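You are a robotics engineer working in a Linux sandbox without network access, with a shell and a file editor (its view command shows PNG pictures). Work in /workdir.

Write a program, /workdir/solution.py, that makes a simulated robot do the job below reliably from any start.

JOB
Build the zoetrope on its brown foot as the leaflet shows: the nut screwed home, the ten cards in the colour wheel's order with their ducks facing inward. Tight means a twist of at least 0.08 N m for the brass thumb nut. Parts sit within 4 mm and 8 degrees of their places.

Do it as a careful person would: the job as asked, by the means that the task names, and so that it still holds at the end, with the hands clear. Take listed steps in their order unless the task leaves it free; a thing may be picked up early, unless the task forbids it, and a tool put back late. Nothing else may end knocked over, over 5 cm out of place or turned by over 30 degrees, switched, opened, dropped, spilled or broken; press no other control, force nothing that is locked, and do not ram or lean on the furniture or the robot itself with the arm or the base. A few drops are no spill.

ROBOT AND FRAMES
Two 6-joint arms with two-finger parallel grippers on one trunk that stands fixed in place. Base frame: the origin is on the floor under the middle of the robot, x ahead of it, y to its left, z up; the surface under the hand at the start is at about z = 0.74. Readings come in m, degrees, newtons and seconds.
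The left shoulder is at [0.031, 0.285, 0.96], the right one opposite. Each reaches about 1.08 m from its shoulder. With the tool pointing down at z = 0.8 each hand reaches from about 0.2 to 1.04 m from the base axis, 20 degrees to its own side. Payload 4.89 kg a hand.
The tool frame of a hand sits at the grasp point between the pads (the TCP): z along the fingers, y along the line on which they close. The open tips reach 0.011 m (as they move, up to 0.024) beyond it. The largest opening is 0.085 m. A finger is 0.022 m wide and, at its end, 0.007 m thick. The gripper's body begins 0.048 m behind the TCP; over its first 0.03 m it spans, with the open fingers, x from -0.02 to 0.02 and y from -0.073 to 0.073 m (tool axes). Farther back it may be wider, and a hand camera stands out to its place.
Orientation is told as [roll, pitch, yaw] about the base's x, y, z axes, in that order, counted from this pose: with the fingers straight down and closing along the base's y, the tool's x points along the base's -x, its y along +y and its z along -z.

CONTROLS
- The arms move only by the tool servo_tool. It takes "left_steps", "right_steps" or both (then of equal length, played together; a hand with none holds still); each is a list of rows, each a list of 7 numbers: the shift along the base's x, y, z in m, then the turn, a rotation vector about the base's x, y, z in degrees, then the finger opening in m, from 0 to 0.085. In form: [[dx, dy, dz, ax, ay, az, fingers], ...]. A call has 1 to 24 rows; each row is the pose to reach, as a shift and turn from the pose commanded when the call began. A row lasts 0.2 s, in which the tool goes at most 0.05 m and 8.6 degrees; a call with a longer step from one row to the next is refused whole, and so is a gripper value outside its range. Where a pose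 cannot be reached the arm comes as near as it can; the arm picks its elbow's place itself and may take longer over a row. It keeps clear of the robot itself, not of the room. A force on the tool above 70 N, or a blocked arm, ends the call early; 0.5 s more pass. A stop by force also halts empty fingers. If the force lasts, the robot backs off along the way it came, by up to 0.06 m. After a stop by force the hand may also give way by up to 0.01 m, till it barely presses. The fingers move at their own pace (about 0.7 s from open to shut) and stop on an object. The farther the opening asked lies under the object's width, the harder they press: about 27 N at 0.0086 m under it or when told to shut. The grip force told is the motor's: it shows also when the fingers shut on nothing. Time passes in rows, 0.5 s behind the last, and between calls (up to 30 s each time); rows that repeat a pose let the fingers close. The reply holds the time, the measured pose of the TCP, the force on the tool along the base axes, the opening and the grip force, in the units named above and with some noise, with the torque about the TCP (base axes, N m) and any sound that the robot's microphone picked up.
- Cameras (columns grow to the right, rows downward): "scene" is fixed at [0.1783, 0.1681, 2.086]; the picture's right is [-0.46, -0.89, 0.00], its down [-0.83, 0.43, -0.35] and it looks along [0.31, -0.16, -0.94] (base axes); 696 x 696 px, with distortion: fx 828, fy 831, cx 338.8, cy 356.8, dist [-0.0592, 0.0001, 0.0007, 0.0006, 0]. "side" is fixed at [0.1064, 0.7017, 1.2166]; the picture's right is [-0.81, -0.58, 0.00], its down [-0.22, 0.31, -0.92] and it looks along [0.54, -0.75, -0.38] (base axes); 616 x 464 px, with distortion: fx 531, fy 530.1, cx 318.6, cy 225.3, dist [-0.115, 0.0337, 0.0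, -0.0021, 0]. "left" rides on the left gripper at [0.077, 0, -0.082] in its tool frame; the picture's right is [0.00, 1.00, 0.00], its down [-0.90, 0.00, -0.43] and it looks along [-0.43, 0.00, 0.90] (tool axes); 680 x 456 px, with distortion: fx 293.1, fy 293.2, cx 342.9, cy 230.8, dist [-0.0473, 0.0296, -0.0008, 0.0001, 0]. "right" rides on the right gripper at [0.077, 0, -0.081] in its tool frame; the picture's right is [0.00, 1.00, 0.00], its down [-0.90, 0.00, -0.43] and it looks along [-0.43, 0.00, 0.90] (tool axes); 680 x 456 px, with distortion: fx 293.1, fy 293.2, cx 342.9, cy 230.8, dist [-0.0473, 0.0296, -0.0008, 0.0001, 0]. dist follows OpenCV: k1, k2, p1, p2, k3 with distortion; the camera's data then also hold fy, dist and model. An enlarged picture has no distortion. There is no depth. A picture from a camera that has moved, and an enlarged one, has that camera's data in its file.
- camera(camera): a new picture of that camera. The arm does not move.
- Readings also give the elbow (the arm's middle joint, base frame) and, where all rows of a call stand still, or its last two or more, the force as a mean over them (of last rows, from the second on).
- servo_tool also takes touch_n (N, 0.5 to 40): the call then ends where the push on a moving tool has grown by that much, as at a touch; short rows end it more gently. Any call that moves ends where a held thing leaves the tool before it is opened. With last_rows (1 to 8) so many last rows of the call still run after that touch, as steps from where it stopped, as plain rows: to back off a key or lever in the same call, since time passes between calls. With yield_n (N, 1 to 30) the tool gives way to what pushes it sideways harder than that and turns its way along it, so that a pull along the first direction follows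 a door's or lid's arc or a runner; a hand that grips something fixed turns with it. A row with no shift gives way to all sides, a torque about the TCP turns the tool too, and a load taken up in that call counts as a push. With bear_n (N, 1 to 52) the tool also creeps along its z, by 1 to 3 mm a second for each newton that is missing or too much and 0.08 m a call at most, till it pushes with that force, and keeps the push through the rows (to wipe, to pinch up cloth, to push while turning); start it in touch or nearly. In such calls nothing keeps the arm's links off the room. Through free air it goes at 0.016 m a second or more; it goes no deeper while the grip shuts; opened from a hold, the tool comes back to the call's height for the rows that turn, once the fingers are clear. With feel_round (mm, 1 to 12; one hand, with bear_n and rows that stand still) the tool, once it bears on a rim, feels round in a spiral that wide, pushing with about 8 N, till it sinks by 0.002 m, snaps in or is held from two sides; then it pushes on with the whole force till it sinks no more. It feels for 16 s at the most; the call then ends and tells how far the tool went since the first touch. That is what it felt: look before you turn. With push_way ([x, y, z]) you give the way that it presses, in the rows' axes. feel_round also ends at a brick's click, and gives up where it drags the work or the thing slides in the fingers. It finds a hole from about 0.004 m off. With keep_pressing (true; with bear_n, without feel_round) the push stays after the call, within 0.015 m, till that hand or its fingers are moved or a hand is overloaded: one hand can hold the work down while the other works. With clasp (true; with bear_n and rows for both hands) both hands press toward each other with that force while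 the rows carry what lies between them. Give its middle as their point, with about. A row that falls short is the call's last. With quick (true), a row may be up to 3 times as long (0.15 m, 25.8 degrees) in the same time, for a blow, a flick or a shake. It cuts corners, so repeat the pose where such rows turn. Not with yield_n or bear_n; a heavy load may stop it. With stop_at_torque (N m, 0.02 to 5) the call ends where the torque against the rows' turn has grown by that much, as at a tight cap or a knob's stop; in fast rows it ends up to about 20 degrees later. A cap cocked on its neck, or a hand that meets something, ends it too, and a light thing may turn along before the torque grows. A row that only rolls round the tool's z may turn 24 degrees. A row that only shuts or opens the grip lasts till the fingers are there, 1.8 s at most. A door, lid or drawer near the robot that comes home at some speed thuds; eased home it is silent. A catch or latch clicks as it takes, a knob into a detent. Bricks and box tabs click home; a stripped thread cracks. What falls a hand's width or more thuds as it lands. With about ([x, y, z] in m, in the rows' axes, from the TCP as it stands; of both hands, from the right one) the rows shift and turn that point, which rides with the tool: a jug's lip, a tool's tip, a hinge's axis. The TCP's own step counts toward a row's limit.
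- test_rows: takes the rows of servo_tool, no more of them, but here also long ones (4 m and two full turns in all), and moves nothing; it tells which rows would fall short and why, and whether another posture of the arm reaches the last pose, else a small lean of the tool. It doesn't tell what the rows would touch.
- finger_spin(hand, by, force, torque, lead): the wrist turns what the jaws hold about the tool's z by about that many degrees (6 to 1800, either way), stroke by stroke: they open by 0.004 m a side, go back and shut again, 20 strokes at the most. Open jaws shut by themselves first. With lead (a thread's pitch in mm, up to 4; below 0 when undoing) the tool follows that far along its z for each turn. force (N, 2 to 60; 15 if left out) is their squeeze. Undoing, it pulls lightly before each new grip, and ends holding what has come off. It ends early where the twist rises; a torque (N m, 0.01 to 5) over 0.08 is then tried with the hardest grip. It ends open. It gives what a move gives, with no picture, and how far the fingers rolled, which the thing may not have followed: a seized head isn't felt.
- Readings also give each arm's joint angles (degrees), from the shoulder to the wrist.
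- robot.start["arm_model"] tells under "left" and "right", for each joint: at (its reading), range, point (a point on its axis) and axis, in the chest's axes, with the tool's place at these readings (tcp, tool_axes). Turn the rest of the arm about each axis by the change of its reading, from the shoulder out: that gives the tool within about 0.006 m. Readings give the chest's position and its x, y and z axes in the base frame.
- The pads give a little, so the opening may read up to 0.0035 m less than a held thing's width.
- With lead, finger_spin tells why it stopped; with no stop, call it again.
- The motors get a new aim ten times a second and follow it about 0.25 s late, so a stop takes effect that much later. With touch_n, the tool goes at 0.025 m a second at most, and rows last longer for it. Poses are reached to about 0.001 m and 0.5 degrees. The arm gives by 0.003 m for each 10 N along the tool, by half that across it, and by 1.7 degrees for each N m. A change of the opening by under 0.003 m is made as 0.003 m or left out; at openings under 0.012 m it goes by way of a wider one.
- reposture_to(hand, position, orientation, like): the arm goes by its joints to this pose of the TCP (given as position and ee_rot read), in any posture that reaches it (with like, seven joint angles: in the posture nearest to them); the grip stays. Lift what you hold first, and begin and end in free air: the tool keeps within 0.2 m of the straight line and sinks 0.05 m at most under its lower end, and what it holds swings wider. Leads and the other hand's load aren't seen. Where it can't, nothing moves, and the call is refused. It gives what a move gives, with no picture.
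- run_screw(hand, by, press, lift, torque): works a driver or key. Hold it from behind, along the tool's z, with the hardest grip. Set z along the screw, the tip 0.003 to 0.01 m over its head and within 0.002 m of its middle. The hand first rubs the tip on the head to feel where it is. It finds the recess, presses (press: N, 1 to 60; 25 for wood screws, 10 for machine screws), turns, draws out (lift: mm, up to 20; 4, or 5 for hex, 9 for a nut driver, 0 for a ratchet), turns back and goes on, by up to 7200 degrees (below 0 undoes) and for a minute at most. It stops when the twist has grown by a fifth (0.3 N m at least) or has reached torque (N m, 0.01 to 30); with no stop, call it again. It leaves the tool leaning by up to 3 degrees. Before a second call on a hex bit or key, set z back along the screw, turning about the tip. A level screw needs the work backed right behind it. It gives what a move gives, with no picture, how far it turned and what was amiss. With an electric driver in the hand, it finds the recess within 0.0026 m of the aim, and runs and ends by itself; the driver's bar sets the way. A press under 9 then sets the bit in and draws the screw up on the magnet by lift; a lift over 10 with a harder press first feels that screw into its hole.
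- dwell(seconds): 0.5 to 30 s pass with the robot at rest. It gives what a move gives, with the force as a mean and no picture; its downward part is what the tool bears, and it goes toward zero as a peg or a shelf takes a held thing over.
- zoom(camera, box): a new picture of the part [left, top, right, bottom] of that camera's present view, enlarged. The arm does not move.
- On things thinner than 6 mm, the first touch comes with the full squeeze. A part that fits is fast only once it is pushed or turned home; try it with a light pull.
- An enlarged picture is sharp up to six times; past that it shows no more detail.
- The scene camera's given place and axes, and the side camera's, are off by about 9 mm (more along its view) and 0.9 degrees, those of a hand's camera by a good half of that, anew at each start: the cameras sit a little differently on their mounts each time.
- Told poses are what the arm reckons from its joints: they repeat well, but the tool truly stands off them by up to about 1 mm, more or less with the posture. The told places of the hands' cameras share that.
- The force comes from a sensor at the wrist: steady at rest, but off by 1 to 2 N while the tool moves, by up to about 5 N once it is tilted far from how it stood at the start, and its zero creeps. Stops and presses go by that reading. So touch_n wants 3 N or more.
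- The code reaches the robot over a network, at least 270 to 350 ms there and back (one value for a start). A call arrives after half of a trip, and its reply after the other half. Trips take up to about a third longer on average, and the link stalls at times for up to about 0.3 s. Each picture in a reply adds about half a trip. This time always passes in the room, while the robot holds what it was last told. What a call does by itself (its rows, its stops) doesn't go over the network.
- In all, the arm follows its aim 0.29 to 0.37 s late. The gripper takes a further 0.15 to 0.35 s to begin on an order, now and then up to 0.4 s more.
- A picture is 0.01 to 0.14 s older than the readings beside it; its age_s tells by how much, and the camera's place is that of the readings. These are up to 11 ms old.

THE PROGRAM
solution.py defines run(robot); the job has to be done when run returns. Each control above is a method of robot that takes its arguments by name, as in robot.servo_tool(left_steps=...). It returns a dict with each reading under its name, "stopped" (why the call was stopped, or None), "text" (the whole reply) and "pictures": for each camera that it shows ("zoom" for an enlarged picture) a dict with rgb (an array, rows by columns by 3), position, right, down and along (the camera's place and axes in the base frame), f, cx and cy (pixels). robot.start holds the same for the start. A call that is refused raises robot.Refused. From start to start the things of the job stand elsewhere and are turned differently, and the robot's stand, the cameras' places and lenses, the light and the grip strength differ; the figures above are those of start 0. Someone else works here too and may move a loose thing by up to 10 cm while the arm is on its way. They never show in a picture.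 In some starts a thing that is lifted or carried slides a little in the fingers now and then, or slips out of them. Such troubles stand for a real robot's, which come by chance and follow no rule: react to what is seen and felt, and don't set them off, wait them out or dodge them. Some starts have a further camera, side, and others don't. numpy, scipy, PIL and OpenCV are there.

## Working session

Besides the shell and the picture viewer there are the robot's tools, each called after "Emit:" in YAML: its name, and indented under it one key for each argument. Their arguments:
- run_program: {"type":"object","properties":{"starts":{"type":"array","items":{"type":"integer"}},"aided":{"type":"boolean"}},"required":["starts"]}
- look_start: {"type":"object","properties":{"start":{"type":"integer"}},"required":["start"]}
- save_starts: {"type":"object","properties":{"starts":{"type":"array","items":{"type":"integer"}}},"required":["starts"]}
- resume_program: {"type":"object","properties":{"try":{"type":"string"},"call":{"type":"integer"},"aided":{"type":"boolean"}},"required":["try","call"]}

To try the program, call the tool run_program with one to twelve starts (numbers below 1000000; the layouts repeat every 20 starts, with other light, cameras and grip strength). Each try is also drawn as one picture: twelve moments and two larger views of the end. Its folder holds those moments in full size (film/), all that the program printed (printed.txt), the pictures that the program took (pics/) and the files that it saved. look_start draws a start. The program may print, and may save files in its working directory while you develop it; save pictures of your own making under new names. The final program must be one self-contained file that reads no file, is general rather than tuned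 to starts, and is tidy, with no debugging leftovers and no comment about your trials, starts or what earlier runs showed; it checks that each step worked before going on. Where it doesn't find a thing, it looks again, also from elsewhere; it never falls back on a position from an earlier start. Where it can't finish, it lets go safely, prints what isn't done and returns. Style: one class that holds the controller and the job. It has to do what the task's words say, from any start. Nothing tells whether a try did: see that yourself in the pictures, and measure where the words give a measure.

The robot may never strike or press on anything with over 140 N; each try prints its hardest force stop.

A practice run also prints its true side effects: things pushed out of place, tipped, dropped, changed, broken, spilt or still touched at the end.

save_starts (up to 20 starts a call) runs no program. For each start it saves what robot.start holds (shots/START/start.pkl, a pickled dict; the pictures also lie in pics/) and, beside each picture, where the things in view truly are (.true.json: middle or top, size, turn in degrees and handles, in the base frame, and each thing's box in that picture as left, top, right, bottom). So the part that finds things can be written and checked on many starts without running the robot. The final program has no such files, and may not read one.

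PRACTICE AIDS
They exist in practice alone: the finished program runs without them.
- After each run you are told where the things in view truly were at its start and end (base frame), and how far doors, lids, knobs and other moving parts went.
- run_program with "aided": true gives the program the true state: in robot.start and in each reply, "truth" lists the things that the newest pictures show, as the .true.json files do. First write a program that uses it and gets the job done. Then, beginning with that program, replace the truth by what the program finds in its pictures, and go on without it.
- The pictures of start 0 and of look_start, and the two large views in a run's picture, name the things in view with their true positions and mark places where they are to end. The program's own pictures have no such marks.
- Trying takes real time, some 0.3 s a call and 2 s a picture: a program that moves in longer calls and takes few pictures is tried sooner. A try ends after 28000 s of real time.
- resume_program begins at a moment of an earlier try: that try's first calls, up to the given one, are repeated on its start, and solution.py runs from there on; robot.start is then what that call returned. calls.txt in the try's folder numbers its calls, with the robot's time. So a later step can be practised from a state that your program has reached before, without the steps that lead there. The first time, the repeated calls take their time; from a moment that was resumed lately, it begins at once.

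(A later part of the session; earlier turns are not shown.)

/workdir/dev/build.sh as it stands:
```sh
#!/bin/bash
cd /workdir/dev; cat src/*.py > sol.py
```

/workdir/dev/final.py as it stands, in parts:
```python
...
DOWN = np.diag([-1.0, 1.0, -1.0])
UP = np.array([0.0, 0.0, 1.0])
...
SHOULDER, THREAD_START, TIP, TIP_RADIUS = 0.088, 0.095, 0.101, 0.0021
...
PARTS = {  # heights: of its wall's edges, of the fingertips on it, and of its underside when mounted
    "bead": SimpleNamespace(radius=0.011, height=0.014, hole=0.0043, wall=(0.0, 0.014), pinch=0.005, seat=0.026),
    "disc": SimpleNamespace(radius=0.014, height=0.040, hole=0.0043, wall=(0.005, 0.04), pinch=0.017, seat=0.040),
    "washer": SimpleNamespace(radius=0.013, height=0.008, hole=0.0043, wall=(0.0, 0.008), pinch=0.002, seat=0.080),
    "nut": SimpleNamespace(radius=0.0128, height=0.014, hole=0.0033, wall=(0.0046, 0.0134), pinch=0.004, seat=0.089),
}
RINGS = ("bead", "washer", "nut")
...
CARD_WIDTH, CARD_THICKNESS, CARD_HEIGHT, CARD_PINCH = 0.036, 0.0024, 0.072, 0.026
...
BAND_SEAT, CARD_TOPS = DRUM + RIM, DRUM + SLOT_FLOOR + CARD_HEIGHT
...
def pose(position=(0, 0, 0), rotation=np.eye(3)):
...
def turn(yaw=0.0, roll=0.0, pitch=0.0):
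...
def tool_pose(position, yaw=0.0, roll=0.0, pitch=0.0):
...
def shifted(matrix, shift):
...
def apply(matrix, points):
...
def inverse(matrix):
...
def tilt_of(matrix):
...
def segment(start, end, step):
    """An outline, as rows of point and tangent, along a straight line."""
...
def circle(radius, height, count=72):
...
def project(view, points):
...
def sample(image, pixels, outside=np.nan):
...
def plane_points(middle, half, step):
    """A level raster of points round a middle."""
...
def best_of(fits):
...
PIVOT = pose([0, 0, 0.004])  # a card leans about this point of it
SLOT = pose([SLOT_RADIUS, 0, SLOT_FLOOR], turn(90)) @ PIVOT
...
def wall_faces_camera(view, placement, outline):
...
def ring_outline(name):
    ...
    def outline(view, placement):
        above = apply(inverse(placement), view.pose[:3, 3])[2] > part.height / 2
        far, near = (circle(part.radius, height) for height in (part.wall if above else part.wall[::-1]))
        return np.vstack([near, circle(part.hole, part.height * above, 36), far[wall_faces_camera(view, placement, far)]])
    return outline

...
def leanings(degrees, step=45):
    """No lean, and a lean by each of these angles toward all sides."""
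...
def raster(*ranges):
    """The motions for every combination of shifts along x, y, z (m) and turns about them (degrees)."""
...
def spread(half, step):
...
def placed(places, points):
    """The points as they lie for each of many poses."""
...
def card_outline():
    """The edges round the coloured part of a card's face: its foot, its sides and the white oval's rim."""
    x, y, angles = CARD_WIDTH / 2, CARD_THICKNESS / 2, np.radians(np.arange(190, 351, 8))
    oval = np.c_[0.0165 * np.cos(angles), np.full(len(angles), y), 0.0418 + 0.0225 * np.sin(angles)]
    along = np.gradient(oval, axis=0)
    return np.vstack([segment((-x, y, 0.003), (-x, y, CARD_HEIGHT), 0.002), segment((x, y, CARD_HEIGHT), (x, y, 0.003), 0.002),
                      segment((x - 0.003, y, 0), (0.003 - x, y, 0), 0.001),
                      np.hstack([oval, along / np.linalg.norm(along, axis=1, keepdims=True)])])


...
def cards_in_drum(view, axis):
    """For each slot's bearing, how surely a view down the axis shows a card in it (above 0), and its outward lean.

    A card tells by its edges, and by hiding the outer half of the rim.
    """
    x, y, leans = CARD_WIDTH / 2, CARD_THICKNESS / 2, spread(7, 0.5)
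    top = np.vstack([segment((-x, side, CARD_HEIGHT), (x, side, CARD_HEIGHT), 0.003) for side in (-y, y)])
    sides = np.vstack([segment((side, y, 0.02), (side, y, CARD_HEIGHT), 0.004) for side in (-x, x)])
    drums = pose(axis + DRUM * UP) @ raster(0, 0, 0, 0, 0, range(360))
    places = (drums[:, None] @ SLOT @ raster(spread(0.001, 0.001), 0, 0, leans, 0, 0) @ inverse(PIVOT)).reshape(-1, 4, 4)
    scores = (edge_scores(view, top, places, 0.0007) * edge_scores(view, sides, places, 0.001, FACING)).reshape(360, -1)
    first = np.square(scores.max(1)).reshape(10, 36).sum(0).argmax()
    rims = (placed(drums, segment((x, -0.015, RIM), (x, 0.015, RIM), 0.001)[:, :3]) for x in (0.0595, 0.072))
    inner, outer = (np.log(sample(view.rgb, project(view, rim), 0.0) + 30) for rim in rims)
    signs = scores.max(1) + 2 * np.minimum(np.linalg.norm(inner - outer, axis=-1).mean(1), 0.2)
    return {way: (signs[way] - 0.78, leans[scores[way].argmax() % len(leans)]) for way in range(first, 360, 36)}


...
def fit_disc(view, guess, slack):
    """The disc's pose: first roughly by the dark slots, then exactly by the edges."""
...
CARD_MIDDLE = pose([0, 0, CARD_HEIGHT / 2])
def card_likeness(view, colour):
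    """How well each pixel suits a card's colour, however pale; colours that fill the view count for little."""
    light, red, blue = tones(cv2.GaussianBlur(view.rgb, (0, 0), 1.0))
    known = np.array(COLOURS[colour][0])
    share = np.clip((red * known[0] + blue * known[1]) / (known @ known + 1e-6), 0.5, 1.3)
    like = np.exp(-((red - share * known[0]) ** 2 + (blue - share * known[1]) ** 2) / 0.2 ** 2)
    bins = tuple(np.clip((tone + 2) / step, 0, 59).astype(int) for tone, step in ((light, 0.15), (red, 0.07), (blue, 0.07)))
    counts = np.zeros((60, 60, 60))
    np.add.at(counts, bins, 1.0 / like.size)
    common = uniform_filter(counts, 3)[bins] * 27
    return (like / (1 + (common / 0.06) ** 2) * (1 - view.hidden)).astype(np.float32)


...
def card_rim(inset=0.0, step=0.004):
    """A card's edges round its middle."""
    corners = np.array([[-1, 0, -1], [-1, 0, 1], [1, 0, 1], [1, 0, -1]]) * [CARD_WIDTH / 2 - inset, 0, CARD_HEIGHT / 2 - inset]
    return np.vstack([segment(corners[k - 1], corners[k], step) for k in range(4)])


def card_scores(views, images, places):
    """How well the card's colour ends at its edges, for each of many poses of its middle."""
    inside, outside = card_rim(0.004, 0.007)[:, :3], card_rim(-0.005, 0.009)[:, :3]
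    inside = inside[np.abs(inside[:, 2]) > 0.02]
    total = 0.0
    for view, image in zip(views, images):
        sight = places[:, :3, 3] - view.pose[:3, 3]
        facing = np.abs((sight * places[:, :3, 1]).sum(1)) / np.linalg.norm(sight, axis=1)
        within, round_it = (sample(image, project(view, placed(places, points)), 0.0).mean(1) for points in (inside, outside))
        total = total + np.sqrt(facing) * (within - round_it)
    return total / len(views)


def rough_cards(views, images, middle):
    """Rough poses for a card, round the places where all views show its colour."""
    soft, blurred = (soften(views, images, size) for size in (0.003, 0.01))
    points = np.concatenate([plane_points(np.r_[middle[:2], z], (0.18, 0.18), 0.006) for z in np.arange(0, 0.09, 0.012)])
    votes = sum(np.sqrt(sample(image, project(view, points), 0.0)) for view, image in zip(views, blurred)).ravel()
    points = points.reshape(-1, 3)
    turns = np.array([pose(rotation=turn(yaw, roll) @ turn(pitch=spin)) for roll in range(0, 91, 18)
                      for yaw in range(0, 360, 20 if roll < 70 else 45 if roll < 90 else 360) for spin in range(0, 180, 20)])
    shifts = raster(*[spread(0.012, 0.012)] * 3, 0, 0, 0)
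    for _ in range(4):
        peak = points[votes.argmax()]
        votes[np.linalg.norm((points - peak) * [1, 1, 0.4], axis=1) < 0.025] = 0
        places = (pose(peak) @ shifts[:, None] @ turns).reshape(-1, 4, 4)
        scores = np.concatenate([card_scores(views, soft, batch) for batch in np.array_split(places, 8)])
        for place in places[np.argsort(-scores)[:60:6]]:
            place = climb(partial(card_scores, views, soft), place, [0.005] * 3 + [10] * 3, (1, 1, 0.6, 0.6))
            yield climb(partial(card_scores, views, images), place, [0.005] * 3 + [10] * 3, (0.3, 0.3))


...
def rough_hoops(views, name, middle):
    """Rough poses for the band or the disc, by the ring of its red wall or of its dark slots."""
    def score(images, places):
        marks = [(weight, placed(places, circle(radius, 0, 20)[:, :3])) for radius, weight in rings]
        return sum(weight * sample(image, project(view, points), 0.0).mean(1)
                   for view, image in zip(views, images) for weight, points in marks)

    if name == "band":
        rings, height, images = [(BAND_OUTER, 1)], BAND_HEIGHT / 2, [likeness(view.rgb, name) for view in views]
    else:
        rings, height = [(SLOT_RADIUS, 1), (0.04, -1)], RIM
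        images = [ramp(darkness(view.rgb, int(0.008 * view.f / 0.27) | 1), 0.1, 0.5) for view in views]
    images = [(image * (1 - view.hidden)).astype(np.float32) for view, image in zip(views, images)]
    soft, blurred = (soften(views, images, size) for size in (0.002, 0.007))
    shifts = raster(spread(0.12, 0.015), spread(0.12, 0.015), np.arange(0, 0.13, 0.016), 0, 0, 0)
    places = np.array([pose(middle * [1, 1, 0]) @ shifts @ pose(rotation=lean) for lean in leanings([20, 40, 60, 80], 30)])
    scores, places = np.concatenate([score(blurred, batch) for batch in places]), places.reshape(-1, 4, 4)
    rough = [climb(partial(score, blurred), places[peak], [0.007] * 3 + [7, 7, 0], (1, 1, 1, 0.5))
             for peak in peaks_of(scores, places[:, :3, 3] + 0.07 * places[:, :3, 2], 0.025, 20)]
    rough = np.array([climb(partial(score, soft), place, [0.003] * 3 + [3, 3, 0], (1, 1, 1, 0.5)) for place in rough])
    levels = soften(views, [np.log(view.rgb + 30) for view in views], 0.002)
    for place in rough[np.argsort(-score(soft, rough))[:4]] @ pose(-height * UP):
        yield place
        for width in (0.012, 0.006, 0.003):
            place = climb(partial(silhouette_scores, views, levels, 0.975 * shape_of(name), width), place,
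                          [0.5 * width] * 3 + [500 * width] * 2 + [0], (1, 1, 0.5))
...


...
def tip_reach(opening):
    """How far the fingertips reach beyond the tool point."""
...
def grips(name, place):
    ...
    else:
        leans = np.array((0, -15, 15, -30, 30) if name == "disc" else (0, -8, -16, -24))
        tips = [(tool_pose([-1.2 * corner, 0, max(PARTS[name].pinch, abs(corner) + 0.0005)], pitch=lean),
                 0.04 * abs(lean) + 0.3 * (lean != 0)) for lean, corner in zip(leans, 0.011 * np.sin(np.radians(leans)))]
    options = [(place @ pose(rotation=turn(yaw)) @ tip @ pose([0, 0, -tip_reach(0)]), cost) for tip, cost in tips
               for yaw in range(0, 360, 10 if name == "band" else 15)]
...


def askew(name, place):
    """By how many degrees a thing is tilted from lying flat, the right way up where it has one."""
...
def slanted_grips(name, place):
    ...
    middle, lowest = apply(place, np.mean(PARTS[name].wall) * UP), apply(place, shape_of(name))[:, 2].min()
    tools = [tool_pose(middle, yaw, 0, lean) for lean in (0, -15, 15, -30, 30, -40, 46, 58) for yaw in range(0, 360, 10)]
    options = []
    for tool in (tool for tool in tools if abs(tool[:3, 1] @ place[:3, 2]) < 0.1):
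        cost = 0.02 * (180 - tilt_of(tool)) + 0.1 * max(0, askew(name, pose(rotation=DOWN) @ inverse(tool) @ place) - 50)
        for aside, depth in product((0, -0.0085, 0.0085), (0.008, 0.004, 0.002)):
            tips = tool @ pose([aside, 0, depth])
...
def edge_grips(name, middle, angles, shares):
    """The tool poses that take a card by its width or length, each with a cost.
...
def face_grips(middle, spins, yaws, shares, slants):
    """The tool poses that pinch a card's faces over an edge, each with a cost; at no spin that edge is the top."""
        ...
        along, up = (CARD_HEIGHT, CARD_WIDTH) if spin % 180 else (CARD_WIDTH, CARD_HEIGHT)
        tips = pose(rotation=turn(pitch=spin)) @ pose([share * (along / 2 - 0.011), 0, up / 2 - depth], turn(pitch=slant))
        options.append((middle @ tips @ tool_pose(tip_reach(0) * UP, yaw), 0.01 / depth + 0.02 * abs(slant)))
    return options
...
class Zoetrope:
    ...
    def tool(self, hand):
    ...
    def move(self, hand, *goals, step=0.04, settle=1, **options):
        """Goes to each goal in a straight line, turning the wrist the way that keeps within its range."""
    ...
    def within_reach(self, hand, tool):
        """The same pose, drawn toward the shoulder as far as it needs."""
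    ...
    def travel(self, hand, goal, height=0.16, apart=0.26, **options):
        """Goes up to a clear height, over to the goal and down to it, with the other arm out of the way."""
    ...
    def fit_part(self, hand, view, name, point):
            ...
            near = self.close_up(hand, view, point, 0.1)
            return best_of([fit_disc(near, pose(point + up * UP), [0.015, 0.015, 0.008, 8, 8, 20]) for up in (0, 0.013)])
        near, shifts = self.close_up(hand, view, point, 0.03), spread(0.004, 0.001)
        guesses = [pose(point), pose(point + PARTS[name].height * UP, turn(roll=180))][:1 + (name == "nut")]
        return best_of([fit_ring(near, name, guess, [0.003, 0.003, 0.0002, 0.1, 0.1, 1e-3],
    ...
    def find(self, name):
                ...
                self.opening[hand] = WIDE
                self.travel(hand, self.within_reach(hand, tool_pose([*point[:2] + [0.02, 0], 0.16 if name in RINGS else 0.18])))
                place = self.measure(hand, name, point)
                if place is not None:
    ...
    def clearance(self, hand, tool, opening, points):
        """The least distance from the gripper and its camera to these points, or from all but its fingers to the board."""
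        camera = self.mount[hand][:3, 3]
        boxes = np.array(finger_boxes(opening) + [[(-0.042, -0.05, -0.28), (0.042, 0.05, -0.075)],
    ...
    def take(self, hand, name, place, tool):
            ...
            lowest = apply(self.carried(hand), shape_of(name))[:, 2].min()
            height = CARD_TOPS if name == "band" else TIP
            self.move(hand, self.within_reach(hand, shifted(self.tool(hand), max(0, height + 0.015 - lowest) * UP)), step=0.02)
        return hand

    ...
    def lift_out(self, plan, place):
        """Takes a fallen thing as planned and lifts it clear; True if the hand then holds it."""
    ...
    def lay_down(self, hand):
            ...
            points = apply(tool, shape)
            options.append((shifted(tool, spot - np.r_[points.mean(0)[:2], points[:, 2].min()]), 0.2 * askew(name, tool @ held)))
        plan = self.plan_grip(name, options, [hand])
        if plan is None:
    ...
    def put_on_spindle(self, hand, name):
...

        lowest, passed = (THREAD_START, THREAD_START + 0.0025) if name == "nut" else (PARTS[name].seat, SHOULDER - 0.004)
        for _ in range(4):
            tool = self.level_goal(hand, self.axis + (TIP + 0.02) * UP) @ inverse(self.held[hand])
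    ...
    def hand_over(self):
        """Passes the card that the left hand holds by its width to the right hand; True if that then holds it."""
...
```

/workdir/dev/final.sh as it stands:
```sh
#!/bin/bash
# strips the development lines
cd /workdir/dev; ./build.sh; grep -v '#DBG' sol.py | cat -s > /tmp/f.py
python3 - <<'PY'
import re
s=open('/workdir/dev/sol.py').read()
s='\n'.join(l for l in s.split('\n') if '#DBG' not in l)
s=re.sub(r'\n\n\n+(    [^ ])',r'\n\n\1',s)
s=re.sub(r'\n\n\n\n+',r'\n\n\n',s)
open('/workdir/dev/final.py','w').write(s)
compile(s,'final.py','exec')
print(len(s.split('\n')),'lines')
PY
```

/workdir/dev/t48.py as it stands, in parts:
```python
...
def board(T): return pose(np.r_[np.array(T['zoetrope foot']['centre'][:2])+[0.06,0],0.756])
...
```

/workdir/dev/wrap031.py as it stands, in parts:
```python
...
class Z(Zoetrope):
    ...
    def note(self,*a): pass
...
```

```bash
cd /workdir/dev && awk 'NR>400 {printf "%5d\t%s\n", NR, $0}' src/c_job.py
```

```text
  401	
  402	    def roll(self, hand, degrees, **options):
  403	        """Turns the tool about its own axis."""
  404	        here, count = self.tool(hand), int(abs(degrees) / (12 if options else 22)) + 1
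  405	        path = [here @ pose(rotation=turn(angle)) for angle in np.linspace(0, degrees, count + 1)[1:]]
  406	        return self.play(hand, path, **options)
  407	
  408	    def tighten(self, hand, zero):
  409	        """Turns the gripped nut on in small steps, bearing down so that the foot stays; True once it is tight."""
  410	        twists = [0.0] * 3
  411	        while len(twists) < 40 and (len(twists) < 14 or np.mean(twists[-6:]) > 0.03):
  412	            self.play(hand, [self.tool(hand) @ pose(rotation=turn(1.7))] * 3, bear_n=8)
  413	            twists.append(self.state[hand + "_ft_torque"][2] - zero)
  414	            if np.mean(twists[-3:]) > NUT_TORQUE or twists[-1] > 1.6 * NUT_TORQUE:
  415	                self.say(hand, 'tight', np.round(twists[3:], 2))  #DBG
  416	                return True
  417	        self.say(hand, 'not tight', np.round(twists[3:], 2))  #DBG
  418	        return False
  419	
  420	    def screw_nut(self, hand):
  421	        """Turns the nut down stroke by stroke until it resists, then tightens it."""
  422	        first = np.clip(-self.posture(hand, tool_pose(self.axis))[1], -35, 35) + STROKE / 2
  423	        grip = tool_pose(self.axis + (THREAD_START + 0.002 + tip_reach(0)) * UP, first)
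  424	        self.opening[hand] = 0.036
  425	        self.travel(hand, shifted(grip, 0.02 * UP), grip[2, 3] + 0.02, settle=2)
  426	        self.look(hand)
  427	        resists = tight = False
  428	        for stroke in range(24):
  429	            self.bring(hand, np.eye(4), grip, 0.0 if stroke else 0.006, 0.0007)
  430	            zero = self.state[hand + "_ft_torque"][2]
  431	            self.set_fingers(hand, 0.0)
  432	            gripped = self.holds(hand, "nut")
  433	            if gripped and resists:
  434	                tight, resists = self.tighten(hand, zero), False
  435	            elif gripped:
  436	                resists = self.roll(hand, STROKE, bear_n=5, stop_at_torque=0.06)
  437	            self.set_fingers(hand, 0.036)
  438	            if tight or not gripped:
  439	                break
  440	            self.roll(hand, tool_angles(self.tool(hand))[0] - first)
  441	        self.move(hand, self.rise(hand, TIP + 0.045), step=0.02, settle=0)
  442	        height = self.height_on_spindle(hand, "nut")
  443	        if not tight or height is None or height > PARTS["nut"].seat + 0.0035:
  444	            raise RuntimeError("the nut could not be screwed home")
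  445	
  446	    # ------------------------------------------------------------ cards
  447	
  448	    def read_rack(self):
  449	        """Notes which card stands where in the rack."""
  450	        for back in (0.1, 0.085, 0.115):
  451	            places, colours = [], []
  452	            self.opening["right"] = WIDE
  453	            for x, ys in RACK_ROWS.items():
  454	                camera = np.array([x - back, RACK_CORNERS[:, 1].mean(), 0.26])
  455	                self.travel("right", self.within_reach("right", self.viewpoint("right", camera)))
  456	                view = self.look("right")
  457	                places += [pose([x, y, RACK_FLOOR], turn(90)) for y in ys]
  458	                colours += [card_colour(view, place, (0.066, 0.068, 0.07)) for place in places[len(colours):]]
  459	            if all(colour is not None for colour in colours):
  460	                names, worst = name_colours(colours, 0)
  461	                print('rack', names, round(worst, 2))  #DBG
  462	                if worst < 0.45:
  463	                    self.rack = dict(zip(names, places))
  464	                    return
  465	        raise RuntimeError("the cards were not all found in the rack")
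  466	
  467	    def read_wheel(self):
  468	        """The colours of the wheel, clockwise."""
  469	        radii = np.array([0.026, 0.033, 0.04])[:, None, None]
  470	        sectors = [WHEEL + radii * heading(np.array([-8.0, 0.0, 8.0]) - 36 * k) for k in range(10)]
  471	        for back in (0.04, 0.08, 0.0):
  472	            self.travel("left", self.viewpoint("left", WHEEL + [-back, -0.02, 0.27]))
  473	            view = self.look("left")
  474	            names, worst = name_colours([tones(np.median(sample(view.rgb, project(view, sector), 0.0), (0, 1)))
  475	                                         for sector in sectors], 1)
  476	            print('wheel', names, round(worst, 2))  #DBG
  477	            if worst < 0.45:
  478	                return names
  479	        raise RuntimeError("the colour wheel could not be read")
  480	
  481	    def read_drum(self, hand, count, doubt=0.2):
  482	        """Looks down into the drum and notes where cards stand in it; returns the drum's pose.
  483	
  484	        Unless the picture shows so many cards in a row, the fingers feel for those that it leaves in doubt.
  485	        """
  486	        near = self.close_up(hand, self.look_down_axis(hand, 0.31, 12), self.axis + 0.09 * UP, 0.09)
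  487	        slots = cards_in_drum(near, self.axis)
  488	        drum = pose(self.axis + DRUM * UP, turn(min(slots)))
  489	        ways = [way for way, (sign, _) in slots.items() if sign > 0]
  490	        if len(ways) != count or len(row_ends(ways)) > 1:
  491	            ways = [way for way, (sign, _) in slots.items()
  492	                    if sign > doubt or sign > -doubt / 2 and self.reseat_card(hand, drum, way)]
  493	        self.standing = {way: slots[way][1] for way in ways}
  494	        self.say(hand, 'standing', self.standing)  #DBG
  495	        return drum if ways else fit_disc(near, drum, [0.0015, 0.0015, 0.0005, 0.8, 0.8, 20])[0]
  496	
  497	    def swing(self, hand, degrees):
  498	        """Turns the drum by the card that the hand holds in it."""
  499	        here, pivot = self.tool(hand), pose(self.axis)
  500	        shares = (1 - np.cos(np.linspace(0, np.pi, max(11, int(abs(degrees) / 3)))[1:])) / 2
  501	        return self.play(hand, [pivot @ pose(rotation=turn(degrees * share)) @ inverse(pivot) @ here
  502	                                for share in (*shares, 1)])
  503	
  504	    def leave_card(self, hand, opening=0.013):
  505	        self.set_fingers(hand, opening)
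  506	        self.move(hand, self.tool(hand) @ pose([0, 0, -CARD_PINCH - 0.012]), step=0.012, settle=0)
  507	
  508	    def reseat_card(self, hand, drum, way, swing=0.0):
  509	        """Pinches a card in the drum, which leans it inward, and turns the drum by it if asked; False if none is there."""
  510	        slot = slot_pose(drum, way)
  511	        tools = [slot @ top_grip(0.016, yaw) for yaw in (0, 180)]
  512	        tool = min(tools, key=lambda option: abs(tool_angles(option)[0] + swing / 2))
  513	        self.opening[hand] = 0.024
  514	        self.travel(hand, tool @ pose([0, 0, -0.03]), 0.17, settle=2)
  515	        self.look(hand)
  516	        there = not self.bring(hand, np.eye(4), tool, 0.008, 0.0006, touch_n=4)
  517	        if not there:
  518	            self.set_fingers(hand, 0.0)
  519	            there = self.holds(hand, "card")
  520	            self.say(hand, 'pinched', round(way))  #DBG
  521	            if swing and there:
  522	                self.move(hand, self.tool(hand) @ pose([0, 0, 0.009]), step=0.0015, touch_n=4)
  523	                self.swing(hand, swing)
  524	        self.leave_card(hand, 0.016)
  525	        return there
  526	
  527	    def next_slot(self, hand, order):
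  528	        """Notes which cards are in, and has the next one's slot near the station; returns its bearing."""
  529	        count = sum(colour in self.done for colour in order)
  530	        for doubt in (0.2, 0.2, 0.3, 0.4, 0.6, 0.6):
  531	            drum = self.read_drum(hand, count, doubt)
  532	            ends = row_ends(self.standing)
  533	            if len(ends) > 1:
  534	                continue
  535	            self.done = [step for step in self.done if step not in order] + order[:len(self.standing)]
  536	            if not ends:
  537	                return bearing(slot_pose(drum, STATION)[:3, 3] - self.axis)
  538	            off = wrap(STATION + 36 - ends[0])
  539	            if abs(off) < 18:
  540	                return STATION - off
  541	            self.reseat_card(hand, drum, ends[0], np.clip(off, -90, 90))
  542	        raise RuntimeError("the cards in the drum are not as they should be")
  543	
  544	    def take_card(self, colour):
  545	        """Grips a card in the rack with the right hand."""
  546	        place = self.rack.pop(colour)
  547	        tool, self.last_place = place @ top_grip(), place[:3, 3]
  548	        self.opening["right"] = opening_for("card")
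  549	        self.travel("right", shifted(tool, 0.04 * UP), 0.155, settle=2, apart=0.15)
  550	        self.look("right")
  551	        if not self.grip("right", "card", place, tool):
  552	            return False
  553	        self.held["right"] = pose([0, 0, self.tool("right")[2, 3] - RACK_FLOOR], DOWN)
  554	        return True
  555	
  556	    def measure_card(self, watch, edge_on):
  557	        """Finds where the card sits in the right hand's fingers, by a view of its face and one of its edge."""
  558	        guess = self.carried("right")
  559	        near = self.close_up("left", watch, apply(guess, 0.025 * UP), 0.06)
  560	        motions = raster(spread(0.008, 0.001), 0, np.arange(-0.028, 0.01, 0.001), 0, spread(12, 2), 0)
  561	        place, _, share = fit_card(near, guess, motions, [0.005, 0.0002, 0.02, 0.2, 8, 0.2])
  562	        place, _, edge = fit_card_edge(edge_on, place if share > 0.4 else guess)
  563	        self.say("right", 'card', (six_of(inverse(guess) @ place) * [1e3, 1e3, 1e3, 57.3, 57.3, 57.3]).round(1), 'share %.2f %.2f' % (share, edge))  #DBG
  564	        self.held["right"] = inverse(self.tool("right")) @ place
  565	
  566	    def insert_card(self, watch, way):
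  567	        """Puts the right hand's card into the slot at this bearing; returns that slot, or None if the card is lost."""
  568	        hand, guess = "right", pose(self.axis + DRUM * UP, turn(way))
  569	        outside = shifted(slot_pose(guess, way), 0.028 * UP + 0.02 * heading(way))
  570	        for attempt in range(6):
  571	            if not self.move(hand, self.tool(hand) @ pose([0, 0, -0.016]), step=0.005, settle=0):
  572	                tool = outside @ inverse(self.held[hand])
  573	                self.travel(hand, tool, tool[2, 3] + 0.028, settle=2, apart=0.15)
  574	            if not self.holds(hand, "card"):
  575	                return None
  576	            near = self.close_up(hand, self.look(hand), self.axis + (DRUM + RIM) * UP, 0.095)
  577	            drum, _, share = fit_disc(near, guess, [0.0015, 0.0015, 0.0005, 0.8, 0.8, 20])
  578	            self.say(hand, 'drum', (drum[:3, 3] * 1000).round(1), 'yaw %.1f tilt %.1f share %.2f' % (wrap(bearing(drum[:3, 0]) - way, 36), tilt_of(drum), share))  #DBG
  579	            slot = slot_pose(drum, way)
  580	            self.measure_card(watch, near)
  581	            aim = slot @ pose([0, (0, 0, 0.0008, -0.0008, 0.0016, -0.0016)[attempt], 0.012])
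  582	            if self.bring(hand, self.held[hand], aim, 0.008, touch_n=4):
  583	                self.move(hand, self.carried(hand) @ pose([0, 0, -0.0135]) @ inverse(self.held[hand]),
  584	                          step=0.0015, touch_n=4)
  585	            self.say(hand, 'in slot', ((inverse(slot) @ self.carried(hand))[:3, 3] * 1000).round(1))  #DBG
  586	            if not self.holds(hand, "card"):
  587	                return None
  588	            if np.linalg.norm((self.carried(hand) - slot)[:3, 3]) < 0.0025:
  589	                return slot
  590	        raise RuntimeError("a card would not go into its slot")
  591	
  592	    def set_card(self, colour, watch, way, last):
  593	        """Puts the held card in and turns the next slot to the station; True if it is then seen to stand there."""
  594	        slot = self.insert_card(watch, way)
  595	        if slot is None:
  596	            self.set_fingers("right", opening_for("card"))
  597	            return False
  598	        stopped = not last and self.swing("right", STATION + 36 - bearing(slot[:3, 3] - self.axis))
  599	        place = self.carried("right")
  600	        self.leave_card("right")
  601	        seen = card_colour(self.close_up("left", watch, place[:3, 3], 0.06), place, (0.013, 0.015, 0.017))
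  602	        print('   seen', colour, seen, None if seen is None else colour_miss(seen, colour, 0.8).round(2))  #DBG
  603	        return not stopped and seen is not None and colour_miss(seen, colour, 0.8) < 0.3
  604	
  605	    def set_cards(self, order):
  606	        for _ in range(10):
  607	            way, watch = self.next_slot("right", order), None
  608	            rest = [colour for colour in order if colour not in self.done]
  609	            if not rest:
  610	                return
  611	            for colour in rest:
  612	                if colour not in self.rack or not self.take_card(colour):
  613	                    self.recover_card(colour)
  614	                    self.view_spindle("left")
  615	                    way, watch = self.next_slot("left", order), None
  616	                watch = watch or self.watch_from("left")
  617	                if not self.set_card(colour, watch, way, colour == order[-1]):
  618	                    self.say("right", 'ANOMALY', colour)  #DBG
  619	                    break
  620	                self.done.append(colour)
  621	                way = STATION
  622	        raise RuntimeError("the cards could not all be put in")
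  623	
  624	    def straighten_cards(self, hand):
  625	        """Leans inward every card that leans out, where it would catch the band."""
  626	        for _ in range(4):
  627	            drum = self.read_drum(hand, len(COLOURS))
  628	            ways = [way for way, lean in self.standing.items() if lean > 1.2]
  629	            for way in ways:
  630	                self.reseat_card(hand, drum, way)
  631	            if not ways:
  632	                return
  633	
  634	    # ------------------------------------------------------------ a card that has fallen
  635	
  636	    def find_card(self, colour, near):
  637	        """The pose of the middle of a card that has fallen near a place, and whether its way round is sure."""
  638	        slots = [pose([x, y, RACK_FLOOR], turn(90)) @ CARD_MIDDLE for x, ys in RACK_ROWS.items() for y in ys]
  639	        for wide, phase in ((0.14, 12), (0.18, -20), (0.24, 0)):
  640	            middle, views = pose(near * [1, 1, 0]), []
  641	            for half, turned, enough in ((wide, phase, 0.8), (0.07, -phase, 0.42)):
  642	                views += self.circle_round(middle[:3, 3], half, turned)
  643	                middle, share = search_card(views[-5:], colour, middle[:3, 3], [middle, *slots], self.other_cards())
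  644	                self.note(colour, views[-5:], near, middle, share)  #DBG
  645	                if share > enough:
  646	                    return right_way_round(views, colour, middle)
  647	        raise RuntimeError(f"the {colour} card fell and was not found")
  648	
  649	    def plan_rescue(self, middle, sure):
  650	        """The best hold on a fallen card, and whether it is fit for the drum or for handing over."""
  651	        holds = [("card", ["right"], face_grips(middle, [0], [0], [0], [0]), True),
  652	                 ("width", ["left"], edge_grips("width", middle, (90, 105, 120, 240, 255, 270), (-0.5, -0.25, 0)), True)]
  653	        holds = holds * sure + [(name, HANDS, edge_grips(name, middle, range(0, 360, 5), spread(1.04, 0.08)), False)
  654	                                for name in ("width", "length")]
  655	        holds.append(("card", HANDS, face_grips(middle, range(0, 360, 90), (0, 180), (-1, 0, 1), (-20, 0, 20)), False))
  656	        best = None, False
  657	        for name, hands, options, ready in holds:
  658	            options = [(tool, cost + 3 * (not ready)) for tool, cost in options if tilt_of(tool) > STEEPEST]
  659	            plan = self.plan_grip(name, options, hands, best[0])
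  660	            best = best if plan is best[0] else (plan, ready)
  661	        return best
  662	
  663	    def hand_over(self):
  664	        """Passes the card that the left hand holds by its width to the right hand; True if that then holds it."""
  665	        held = self.held["left"]
  666	        lean = 45 + np.degrees(np.arcsin(held[2, 2])) / 2
  667	        card = pose([-0.07, 0.15, 0.13], turn(-25, lean) @ turn(0 if held[2, 1] < 0 else 180))
  668	        self.make_room("right", pose(self.axis))
  669	        if not self.loaded("left") or self.travel("left", card @ inverse(held), 0.2, settle=2, apart=0):
  670	            return False
  671	        card = self.carried("left")
  672	        self.opening["right"] = 0.026
  673	        self.travel("right", card @ top_grip(-0.03), 0.24, apart=0)
  674	        if not self.loaded("left") or not self.grip("right", "card", card, card @ top_grip()):
  675	            return False
  676	        self.held["right"] = inverse(top_grip())
  677	        self.set_fingers("left", 0.056)
  678	        self.move("left", self.tool("left") @ pose([0, 0, -0.07]), step=0.02)
  679	        return self.loaded("right")
  680	
  681	    def recover_card(self, colour):
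  682	        """Gets a fallen card back into the right hand, by way of a free spot and the left hand if need be."""
  683	        for _ in range(10):
  684	            middle, sure = self.find_card(colour, self.last_place)
  685	            plan, ready = self.plan_rescue(middle, sure)
  686	            if plan is None:
  687	                break
  688	            self.last_place = middle[:3, 3]
  689	            if self.lift_out(plan, middle @ inverse(CARD_MIDDLE)) and ready and (plan.hand == "right" or self.hand_over()):
  690	                return
  691	            if self.loaded(plan.hand):
  692	                self.lay_down(plan.hand)
  693	        raise RuntimeError(f"the {colour} card fell and could not be taken up again")
  694	
  695	    # ------------------------------------------------------------ band
  696	
  697	    def measure_band(self, hand, watch, slack):
  698	        """Finds where the band sits in the fingers, by both hands' cameras."""
  699	        view = self.look(hand)
  700	        guess = view.tool @ self.held[hand]
  701	        place, _, share = fit_band([view, self.close_up(other_hand(hand), watch, guess[:3, 3], 0.1)], guess, slack)
  702	        self.say(hand, 'band held', (six_of(inverse(guess) @ place) * [1e3, 1e3, 1e3, 57.3, 57.3, 57.3]).round(1), (place[:3, 3] * 1000).round(1), 'tilt %.1f share %.2f' % (tilt_of(place), share))  #DBG
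  703	        if share > 0.2:
  704	            self.held[hand] = inverse(view.tool) @ place
  705	
  706	    def lower_band(self, hand, watch):
  707	        """Lowers the held band over the cards as far as the fingers can go; True if it is round them all."""
  708	        goal = self.level_goal(hand, self.axis + (CARD_TOPS + 0.022) * UP)
  709	        for _ in range(2):
  710	            tool = goal @ inverse(self.held[hand])
  711	            self.travel(hand, tool, tool[2, 3], settle=2, apart=0.1)
  712	            if not self.holds(hand, "band"):
  713	                return False
  714	            self.measure_band(hand, watch, [0.01, 0.01, 0.01, 8, 8, 1e-3])
  715	        if self.bring(hand, self.held[hand], shifted(goal, -0.019 * UP), touch_n=4):
  716	            room = apply(self.tool(hand), [[x, 0, tip_reach(0)] for x in (-0.011, 0.011)])[:, 2].min() - CARD_TOPS - 0.0015
  717	            self.move(hand, shifted(self.tool(hand), -room * UP), step=0.002, touch_n=3)
  718	        if not self.holds(hand, "band"):
  719	            return False
  720	        self.measure_band(hand, watch, [0.003, 0.003, 0.006, 5, 5, 1e-3])
  721	        return apply(self.carried(hand), circle(BAND_INNER, 0)[:, :3])[:, 2].max() < CARD_TOPS - 0.006
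  722	
  723	    def put_on_band(self, hand, watch):
  724	        """Lets the held band down over the cards, unless it is lost on the way."""
  725	        for _ in range(3):
  726	            if self.lower_band(hand, watch) or not self.holds(hand, "band"):
  727	                self.set_fingers(hand, 0.016)
  728	                self.move(hand, self.rise(hand, 0.19), step=0.02)
  729	                return
  730	            self.move(hand, shifted(self.tool(hand), 0.04 * UP), step=0.01)
  731	            self.make_room(hand, pose(self.axis))
  732	            self.straighten_cards(other_hand(hand))
  733	            watch = self.watch_from(other_hand(hand))
  734	        raise RuntimeError("the band would not go over the cards")
  735	
  736	    def band_in_place(self, place):
  737	        return place is not None and np.linalg.norm(place[:3, 3] - self.axis - BAND_SEAT * UP) < 0.005 and tilt_of(place) < 4
  738	
  739	    def band_on_drum(self):
  740	        """The band's pose if both cameras see it on the drum; else None."""
  741	        views = [self.watch_from(hand) for hand in HANDS]
  742	        views = [self.close_up(hand, view, self.axis + 0.08 * UP, 0.11) for hand, view in zip(HANDS, views)]
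  743	        guesses = [pose(self.axis + height * UP) for height in (BAND_SEAT, CARD_TOPS)]
  744	        guesses += [pose(self.axis + 0.09 * UP, lean) for lean in leanings([20])]
  745	        place, _, share = best_of([fit_band(views, guess, [0.006, 0.006, 0.01, 6, 6, 1e-3]) for guess in guesses])
  746	        self.say("right", 'band on drum', (place[:3, 3] * 1000).round(1), 'tilt %.1f share %.2f' % (tilt_of(place), share))  #DBG
  747	        return place if share > 0.2 else None
  748	
  749	    def set_band(self):
  750	        """Puts the band on, again if it is lost or caught on the cards."""
  751	        self.straighten_cards("right")
  752	        place, self.last_place = None, [*self.likely["band"], self.axis][0]
  753	        for _ in range(10):
  754	            hand, place = self.pick("band", place), None
  755	            if hand is not None:
  756	                self.put_on_band(hand, self.watch_from(other_hand(hand)))
  757	                place = self.band_on_drum()
  758	            if not self.band_in_place(place):
  759	                place = self.search_part("band", self.last_place)
  760	            if self.band_in_place(place):
  761	                return
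  762	        raise RuntimeError("the band could not be put on")
  763	
  764	    # ------------------------------------------------------------ the whole job
  765	
  766	    def build(self):
  767	        self.set_up()
  768	        self.read_rack()
  769	        self.travel("right", self.within_reach("right", tool_pose([0.09, -0.2, 0.23])))
  770	        self.survey.append(self.look("right"))
  771	        self.take_stock()
  772	        self.view_spindle("right")
  773	        for name in PARTS:
  774	            hand = self.mount_part(name)
  775	            self.done.append(name)
  776	        self.screw_nut(hand)
  777	        self.done.append("tightening")
  778	        order = self.read_wheel()
  779	        self.set_cards(order)
  780	        self.set_band()
  781	        self.done.append("band")
  782	        self.set_cards(order)
  783	
  784	    def clear_hands(self):
  785	        """Sets down whatever is still held and takes both hands away from the work."""
  786	        for hand in self.board:
  787	            if self.loaded(hand):
  788	                self.lay_down(hand)
  789	            elif not self.opening[hand]:
  790	                self.set_fingers(hand, self.width(hand) + 0.012)
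  791	        for hand in self.board:
  792	            self.park(hand)
  793	
  794	    def run(self):
  795	        for stage in (self.build, self.clear_hands):
  796	            try:
  797	                stage()
  798	            except (RuntimeError, ValueError, cv2.error, self.robot.Refused) as trouble:
  799	                print("Stopped:", trouble)
  800	        missing = [step + " card" * (step in COLOURS) for step in (*PARTS, "tightening", *COLOURS, "band")
  801	                   if step not in self.done]
  802	        print("Not done: " + ", ".join(missing) if missing else "The zoetrope is built.")
  803	
  804	
  805	def run(robot):
  806	    Zoetrope(robot).run()
```

```bash
cd /workdir/dev && cp -r src src_031 && cp final.py /tmp/final_before.py && cat ed.py && cat > /tmp/e.py <<'EOF'
import sys; sys.path.insert(0,'/workdir/dev')
from ed import sub
P,S,R,J=['src/%s.py'%n for n in ('a_parts','a_search','b_robot','c_job')]
import os; os.chdir('/workdir/dev')
def rep(f,a,b):
    s=open(f).read(); assert s.count(a)==1,(f,a,s.count(a)); open(f,'w').write(s.replace(a,b))
rep(P,"""        return np.vstack([near, circle(part.hole, part.height * above, 36), far[wall_faces_camera(view, placement, far)]])
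""","""        hole = circle(part.hole, part.height * above, 36)
        return np.vstack([near, hole, far[wall_faces_camera(view, placement, far)]])
""")
rep(P,"""    return np.vstack([segment((-x, y, 0.003), (-x, y, CARD_HEIGHT), 0.002), segment((x, y, CARD_HEIGHT), (x, y, 0.003), 0.002),
""","""    return np.vstack([segment((-x, y, 0.003), (-x, y, CARD_HEIGHT), 0.002),
                      segment((x, y, CARD_HEIGHT), (x, y, 0.003), 0.002),
""")
rep(P,"""    places = (drums[:, None] @ SLOT @ raster(spread(0.001, 0.001), 0, 0, leans, 0, 0) @ inverse(PIVOT)).reshape(-1, 4, 4)
""","""    cards = raster(spread(0.001, 0.001), 0, 0, leans, 0, 0)
    places = (drums[:, None] @ SLOT @ cards @ inverse(PIVOT)).reshape(-1, 4, 4)
""")
rep(S,"""    bins = tuple(np.clip((tone + 2) / step, 0, 59).astype(int) for tone, step in ((light, 0.15), (red, 0.07), (blue, 0.07)))
""","""    bins = tuple(np.clip((tone + 2) / step, 0, 59).astype(int)
                 for tone, step in ((light, 0.15), (red, 0.07), (blue, 0.07)))
""")
rep(S,"""    corners = np.array([[-1, 0, -1], [-1, 0, 1], [1, 0, 1], [1, 0, -1]]) * [CARD_WIDTH / 2 - inset, 0, CARD_HEIGHT / 2 - inset]
""","""    half = [CARD_WIDTH / 2 - inset, 0, CARD_HEIGHT / 2 - inset]
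    corners = np.array([[-1, 0, -1], [-1, 0, 1], [1, 0, 1], [1, 0, -1]]) * half
""")
rep(S,"""        within, round_it = (sample(image, project(view, placed(places, points)), 0.0).mean(1) for points in (inside, outside))
""","""        within, round_it = (sample(image, project(view, placed(places, points)), 0.0).mean(1)
                            for points in (inside, outside))
""")
rep(S,"""    points = np.concatenate([plane_points(np.r_[middle[:2], z], (0.18, 0.18), 0.006) for z in np.arange(0, 0.09, 0.012)])
""","""    points = np.concatenate([plane_points(np.r_[middle[:2], z], (0.18, 0.18), 0.006)
                             for z in np.arange(0, 0.09, 0.012)])
""")
rep(S,"""                      for yaw in range(0, 360, 20 if roll < 70 else 45 if roll < 90 else 360) for spin in range(0, 180, 20)])
""","""                      for yaw in range(0, 360, 20 if roll < 70 else 45 if roll < 90 else 360)
                      for spin in range(0, 180, 20)])
""")
rep(S,"""    places = np.array([pose(middle * [1, 1, 0]) @ shifts @ pose(rotation=lean) for lean in leanings([20, 40, 60, 80], 30)])
""","""    places = np.array([pose(middle * [1, 1, 0]) @ shifts @ pose(rotation=lean)
                       for lean in leanings([20, 40, 60, 80], 30)])
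""")
rep(R,"""        tips = [(tool_pose([-1.2 * corner, 0, max(PARTS[name].pinch, abs(corner) + 0.0005)], pitch=lean),
                 0.04 * abs(lean) + 0.3 * (lean != 0)) for lean, corner in zip(leans, 0.011 * np.sin(np.radians(leans)))]
""","""        corners = 0.011 * np.sin(np.radians(leans))
        tips = [(tool_pose([-1.2 * corner, 0, max(PARTS[name].pinch, abs(corner) + 0.0005)], pitch=lean),
                 0.04 * abs(lean) + 0.3 * (lean != 0)) for lean, corner in zip(leans, corners)]
""")
rep(R,"""    tools = [tool_pose(middle, yaw, 0, lean) for lean in (0, -15, 15, -30, 30, -40, 46, 58) for yaw in range(0, 360, 10)]
""","""    tools = [tool_pose(middle, yaw, 0, lean)
             for lean in (0, -15, 15, -30, 30, -40, 46, 58) for yaw in range(0, 360, 10)]
""")
rep(R,"""        cost = 0.02 * (180 - tilt_of(tool)) + 0.1 * max(0, askew(name, pose(rotation=DOWN) @ inverse(tool) @ place) - 50)
""","""        hanging = askew(name, pose(rotation=DOWN) @ inverse(tool) @ place)
        cost = 0.02 * (180 - tilt_of(tool)) + 0.1 * max(0, hanging - 50)
""")
rep(R,"""        tips = pose(rotation=turn(pitch=spin)) @ pose([share * (along / 2 - 0.011), 0, up / 2 - depth], turn(pitch=slant))
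""","""        spot = [share * (along / 2 - 0.011), 0, up / 2 - depth]
        tips = pose(rotation=turn(pitch=spin)) @ pose(spot, turn(pitch=slant))
""")
rep(J,"""            return best_of([fit_disc(near, pose(point + up * UP), [0.015, 0.015, 0.008, 8, 8, 20]) for up in (0, 0.013)])
""","""            return best_of([fit_disc(near, pose(point + up * UP), [0.015, 0.015, 0.008, 8, 8, 20])
                            for up in (0, 0.013)])
""")
rep(J,"""                self.travel(hand, self.within_reach(hand, tool_pose([*point[:2] + [0.02, 0], 0.16 if name in RINGS else 0.18])))
""","""                over = tool_pose([point[0] + 0.02, point[1], 0.16 if name in RINGS else 0.18])
                self.travel(hand, self.within_reach(hand, over))
""")
rep(J,'''        """The least distance from the gripper and its camera to these points, or from all but its fingers to the board."""
''','''        """The least distance from the gripper and its camera to these points, or from its body to the board."""
''')
rep(J,"""            height = CARD_TOPS if name == "band" else TIP
            self.move(hand, self.within_reach(hand, shifted(self.tool(hand), max(0, height + 0.015 - lowest) * UP)), step=0.02)
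""","""            lift = max(0, (CARD_TOPS if name == "band" else TIP) + 0.015 - lowest)
            self.move(hand, self.within_reach(hand, shifted(self.tool(hand), lift * UP)), step=0.02)
""")
rep(J,"""            options.append((shifted(tool, spot - np.r_[points.mean(0)[:2], points[:, 2].min()]), 0.2 * askew(name, tool @ held)))
""","""            underside = np.r_[points.mean(0)[:2], points[:, 2].min()]
            options.append((shifted(tool, spot - underside), 0.2 * askew(name, tool @ held)))
""")
rep(J,"""        lowest, passed = (THREAD_START, THREAD_START + 0.0025) if name == "nut" else (PARTS[name].seat, SHOULDER - 0.004)
""","""        lowest = THREAD_START if name == "nut" else PARTS[name].seat
        passed = THREAD_START + 0.0025 if name == "nut" else SHOULDER - 0.004
""")
rep(J,'''        """Pinches a card in the drum, which leans it inward, and turns the drum by it if asked; False if none is there."""
''','''        """Pinches a card in the drum, which leans it inward, and may turn the drum by it; False if none is there."""
''')
rep(J,"""                self.note(colour, views[-5:], near, middle, share)  #DBG
""","""                print('   card search', colour, (middle[:3, 3] * 1000).round(1), 'share %.2f' % share)  #DBG
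""")
rep(J,"""        holds = [("card", ["right"], face_grips(middle, [0], [0], [0], [0]), True),
                 ("width", ["left"], edge_grips("width", middle, (90, 105, 120, 240, 255, 270), (-0.5, -0.25, 0)), True)]
""","""        passable = edge_grips("width", middle, (90, 105, 120, 240, 255, 270), (-0.5, -0.25, 0))
        holds = [("card", ["right"], face_grips(middle, [0], [0], [0], [0]), True), ("width", ["left"], passable, True)]
""")
rep(J,"""            if self.lift_out(plan, middle @ inverse(CARD_MIDDLE)) and ready and (plan.hand == "right" or self.hand_over()):
""","""            lifted = self.lift_out(plan, middle @ inverse(CARD_MIDDLE))
            if lifted and ready and (plan.hand == "right" or self.hand_over()):
""")
rep(J,"""            room = apply(self.tool(hand), [[x, 0, tip_reach(0)] for x in (-0.011, 0.011)])[:, 2].min() - CARD_TOPS - 0.0015
""","""            tips = apply(self.tool(hand), [[x, 0, tip_reach(0)] for x in (-0.011, 0.011)])
            room = tips[:, 2].min() - CARD_TOPS - 0.0015
""")
rep(J,"""        return place is not None and np.linalg.norm(place[:3, 3] - self.axis - BAND_SEAT * UP) < 0.005 and tilt_of(place) < 4
""","""        seat = self.axis + BAND_SEAT * UP
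        return place is not None and np.linalg.norm(place[:3, 3] - seat) < 0.005 and tilt_of(place) < 4
""")
EOF
python3 /tmp/e.py && ./final.sh && awk 'length>120 {print FNR": "length": "$0}' final.py; python3 -m pyflakes final.py 2>&1 | head; grep -n "print(" final.py
```

```text
def sub(p,old,new,count=1):
    p='/workdir/dev/src/'+p; s=open(p).read(); assert old in s,(p,old); open(p,'w').write(s.replace(old,new,count))
def cut(p,a,b,new):
    p='/workdir/dev/src/'+p; s=open(p).read(); i=s.index(a); j=s.index(b,i); open(p,'w').write(s[:i]+new+s[j:])
2006 lines
python3.13: No module named pyflakes
1998:                print("Stopped:", trouble)
2001:        print("Not done: " + ", ".join(missing) if missing else "The zoetrope is built.")
```

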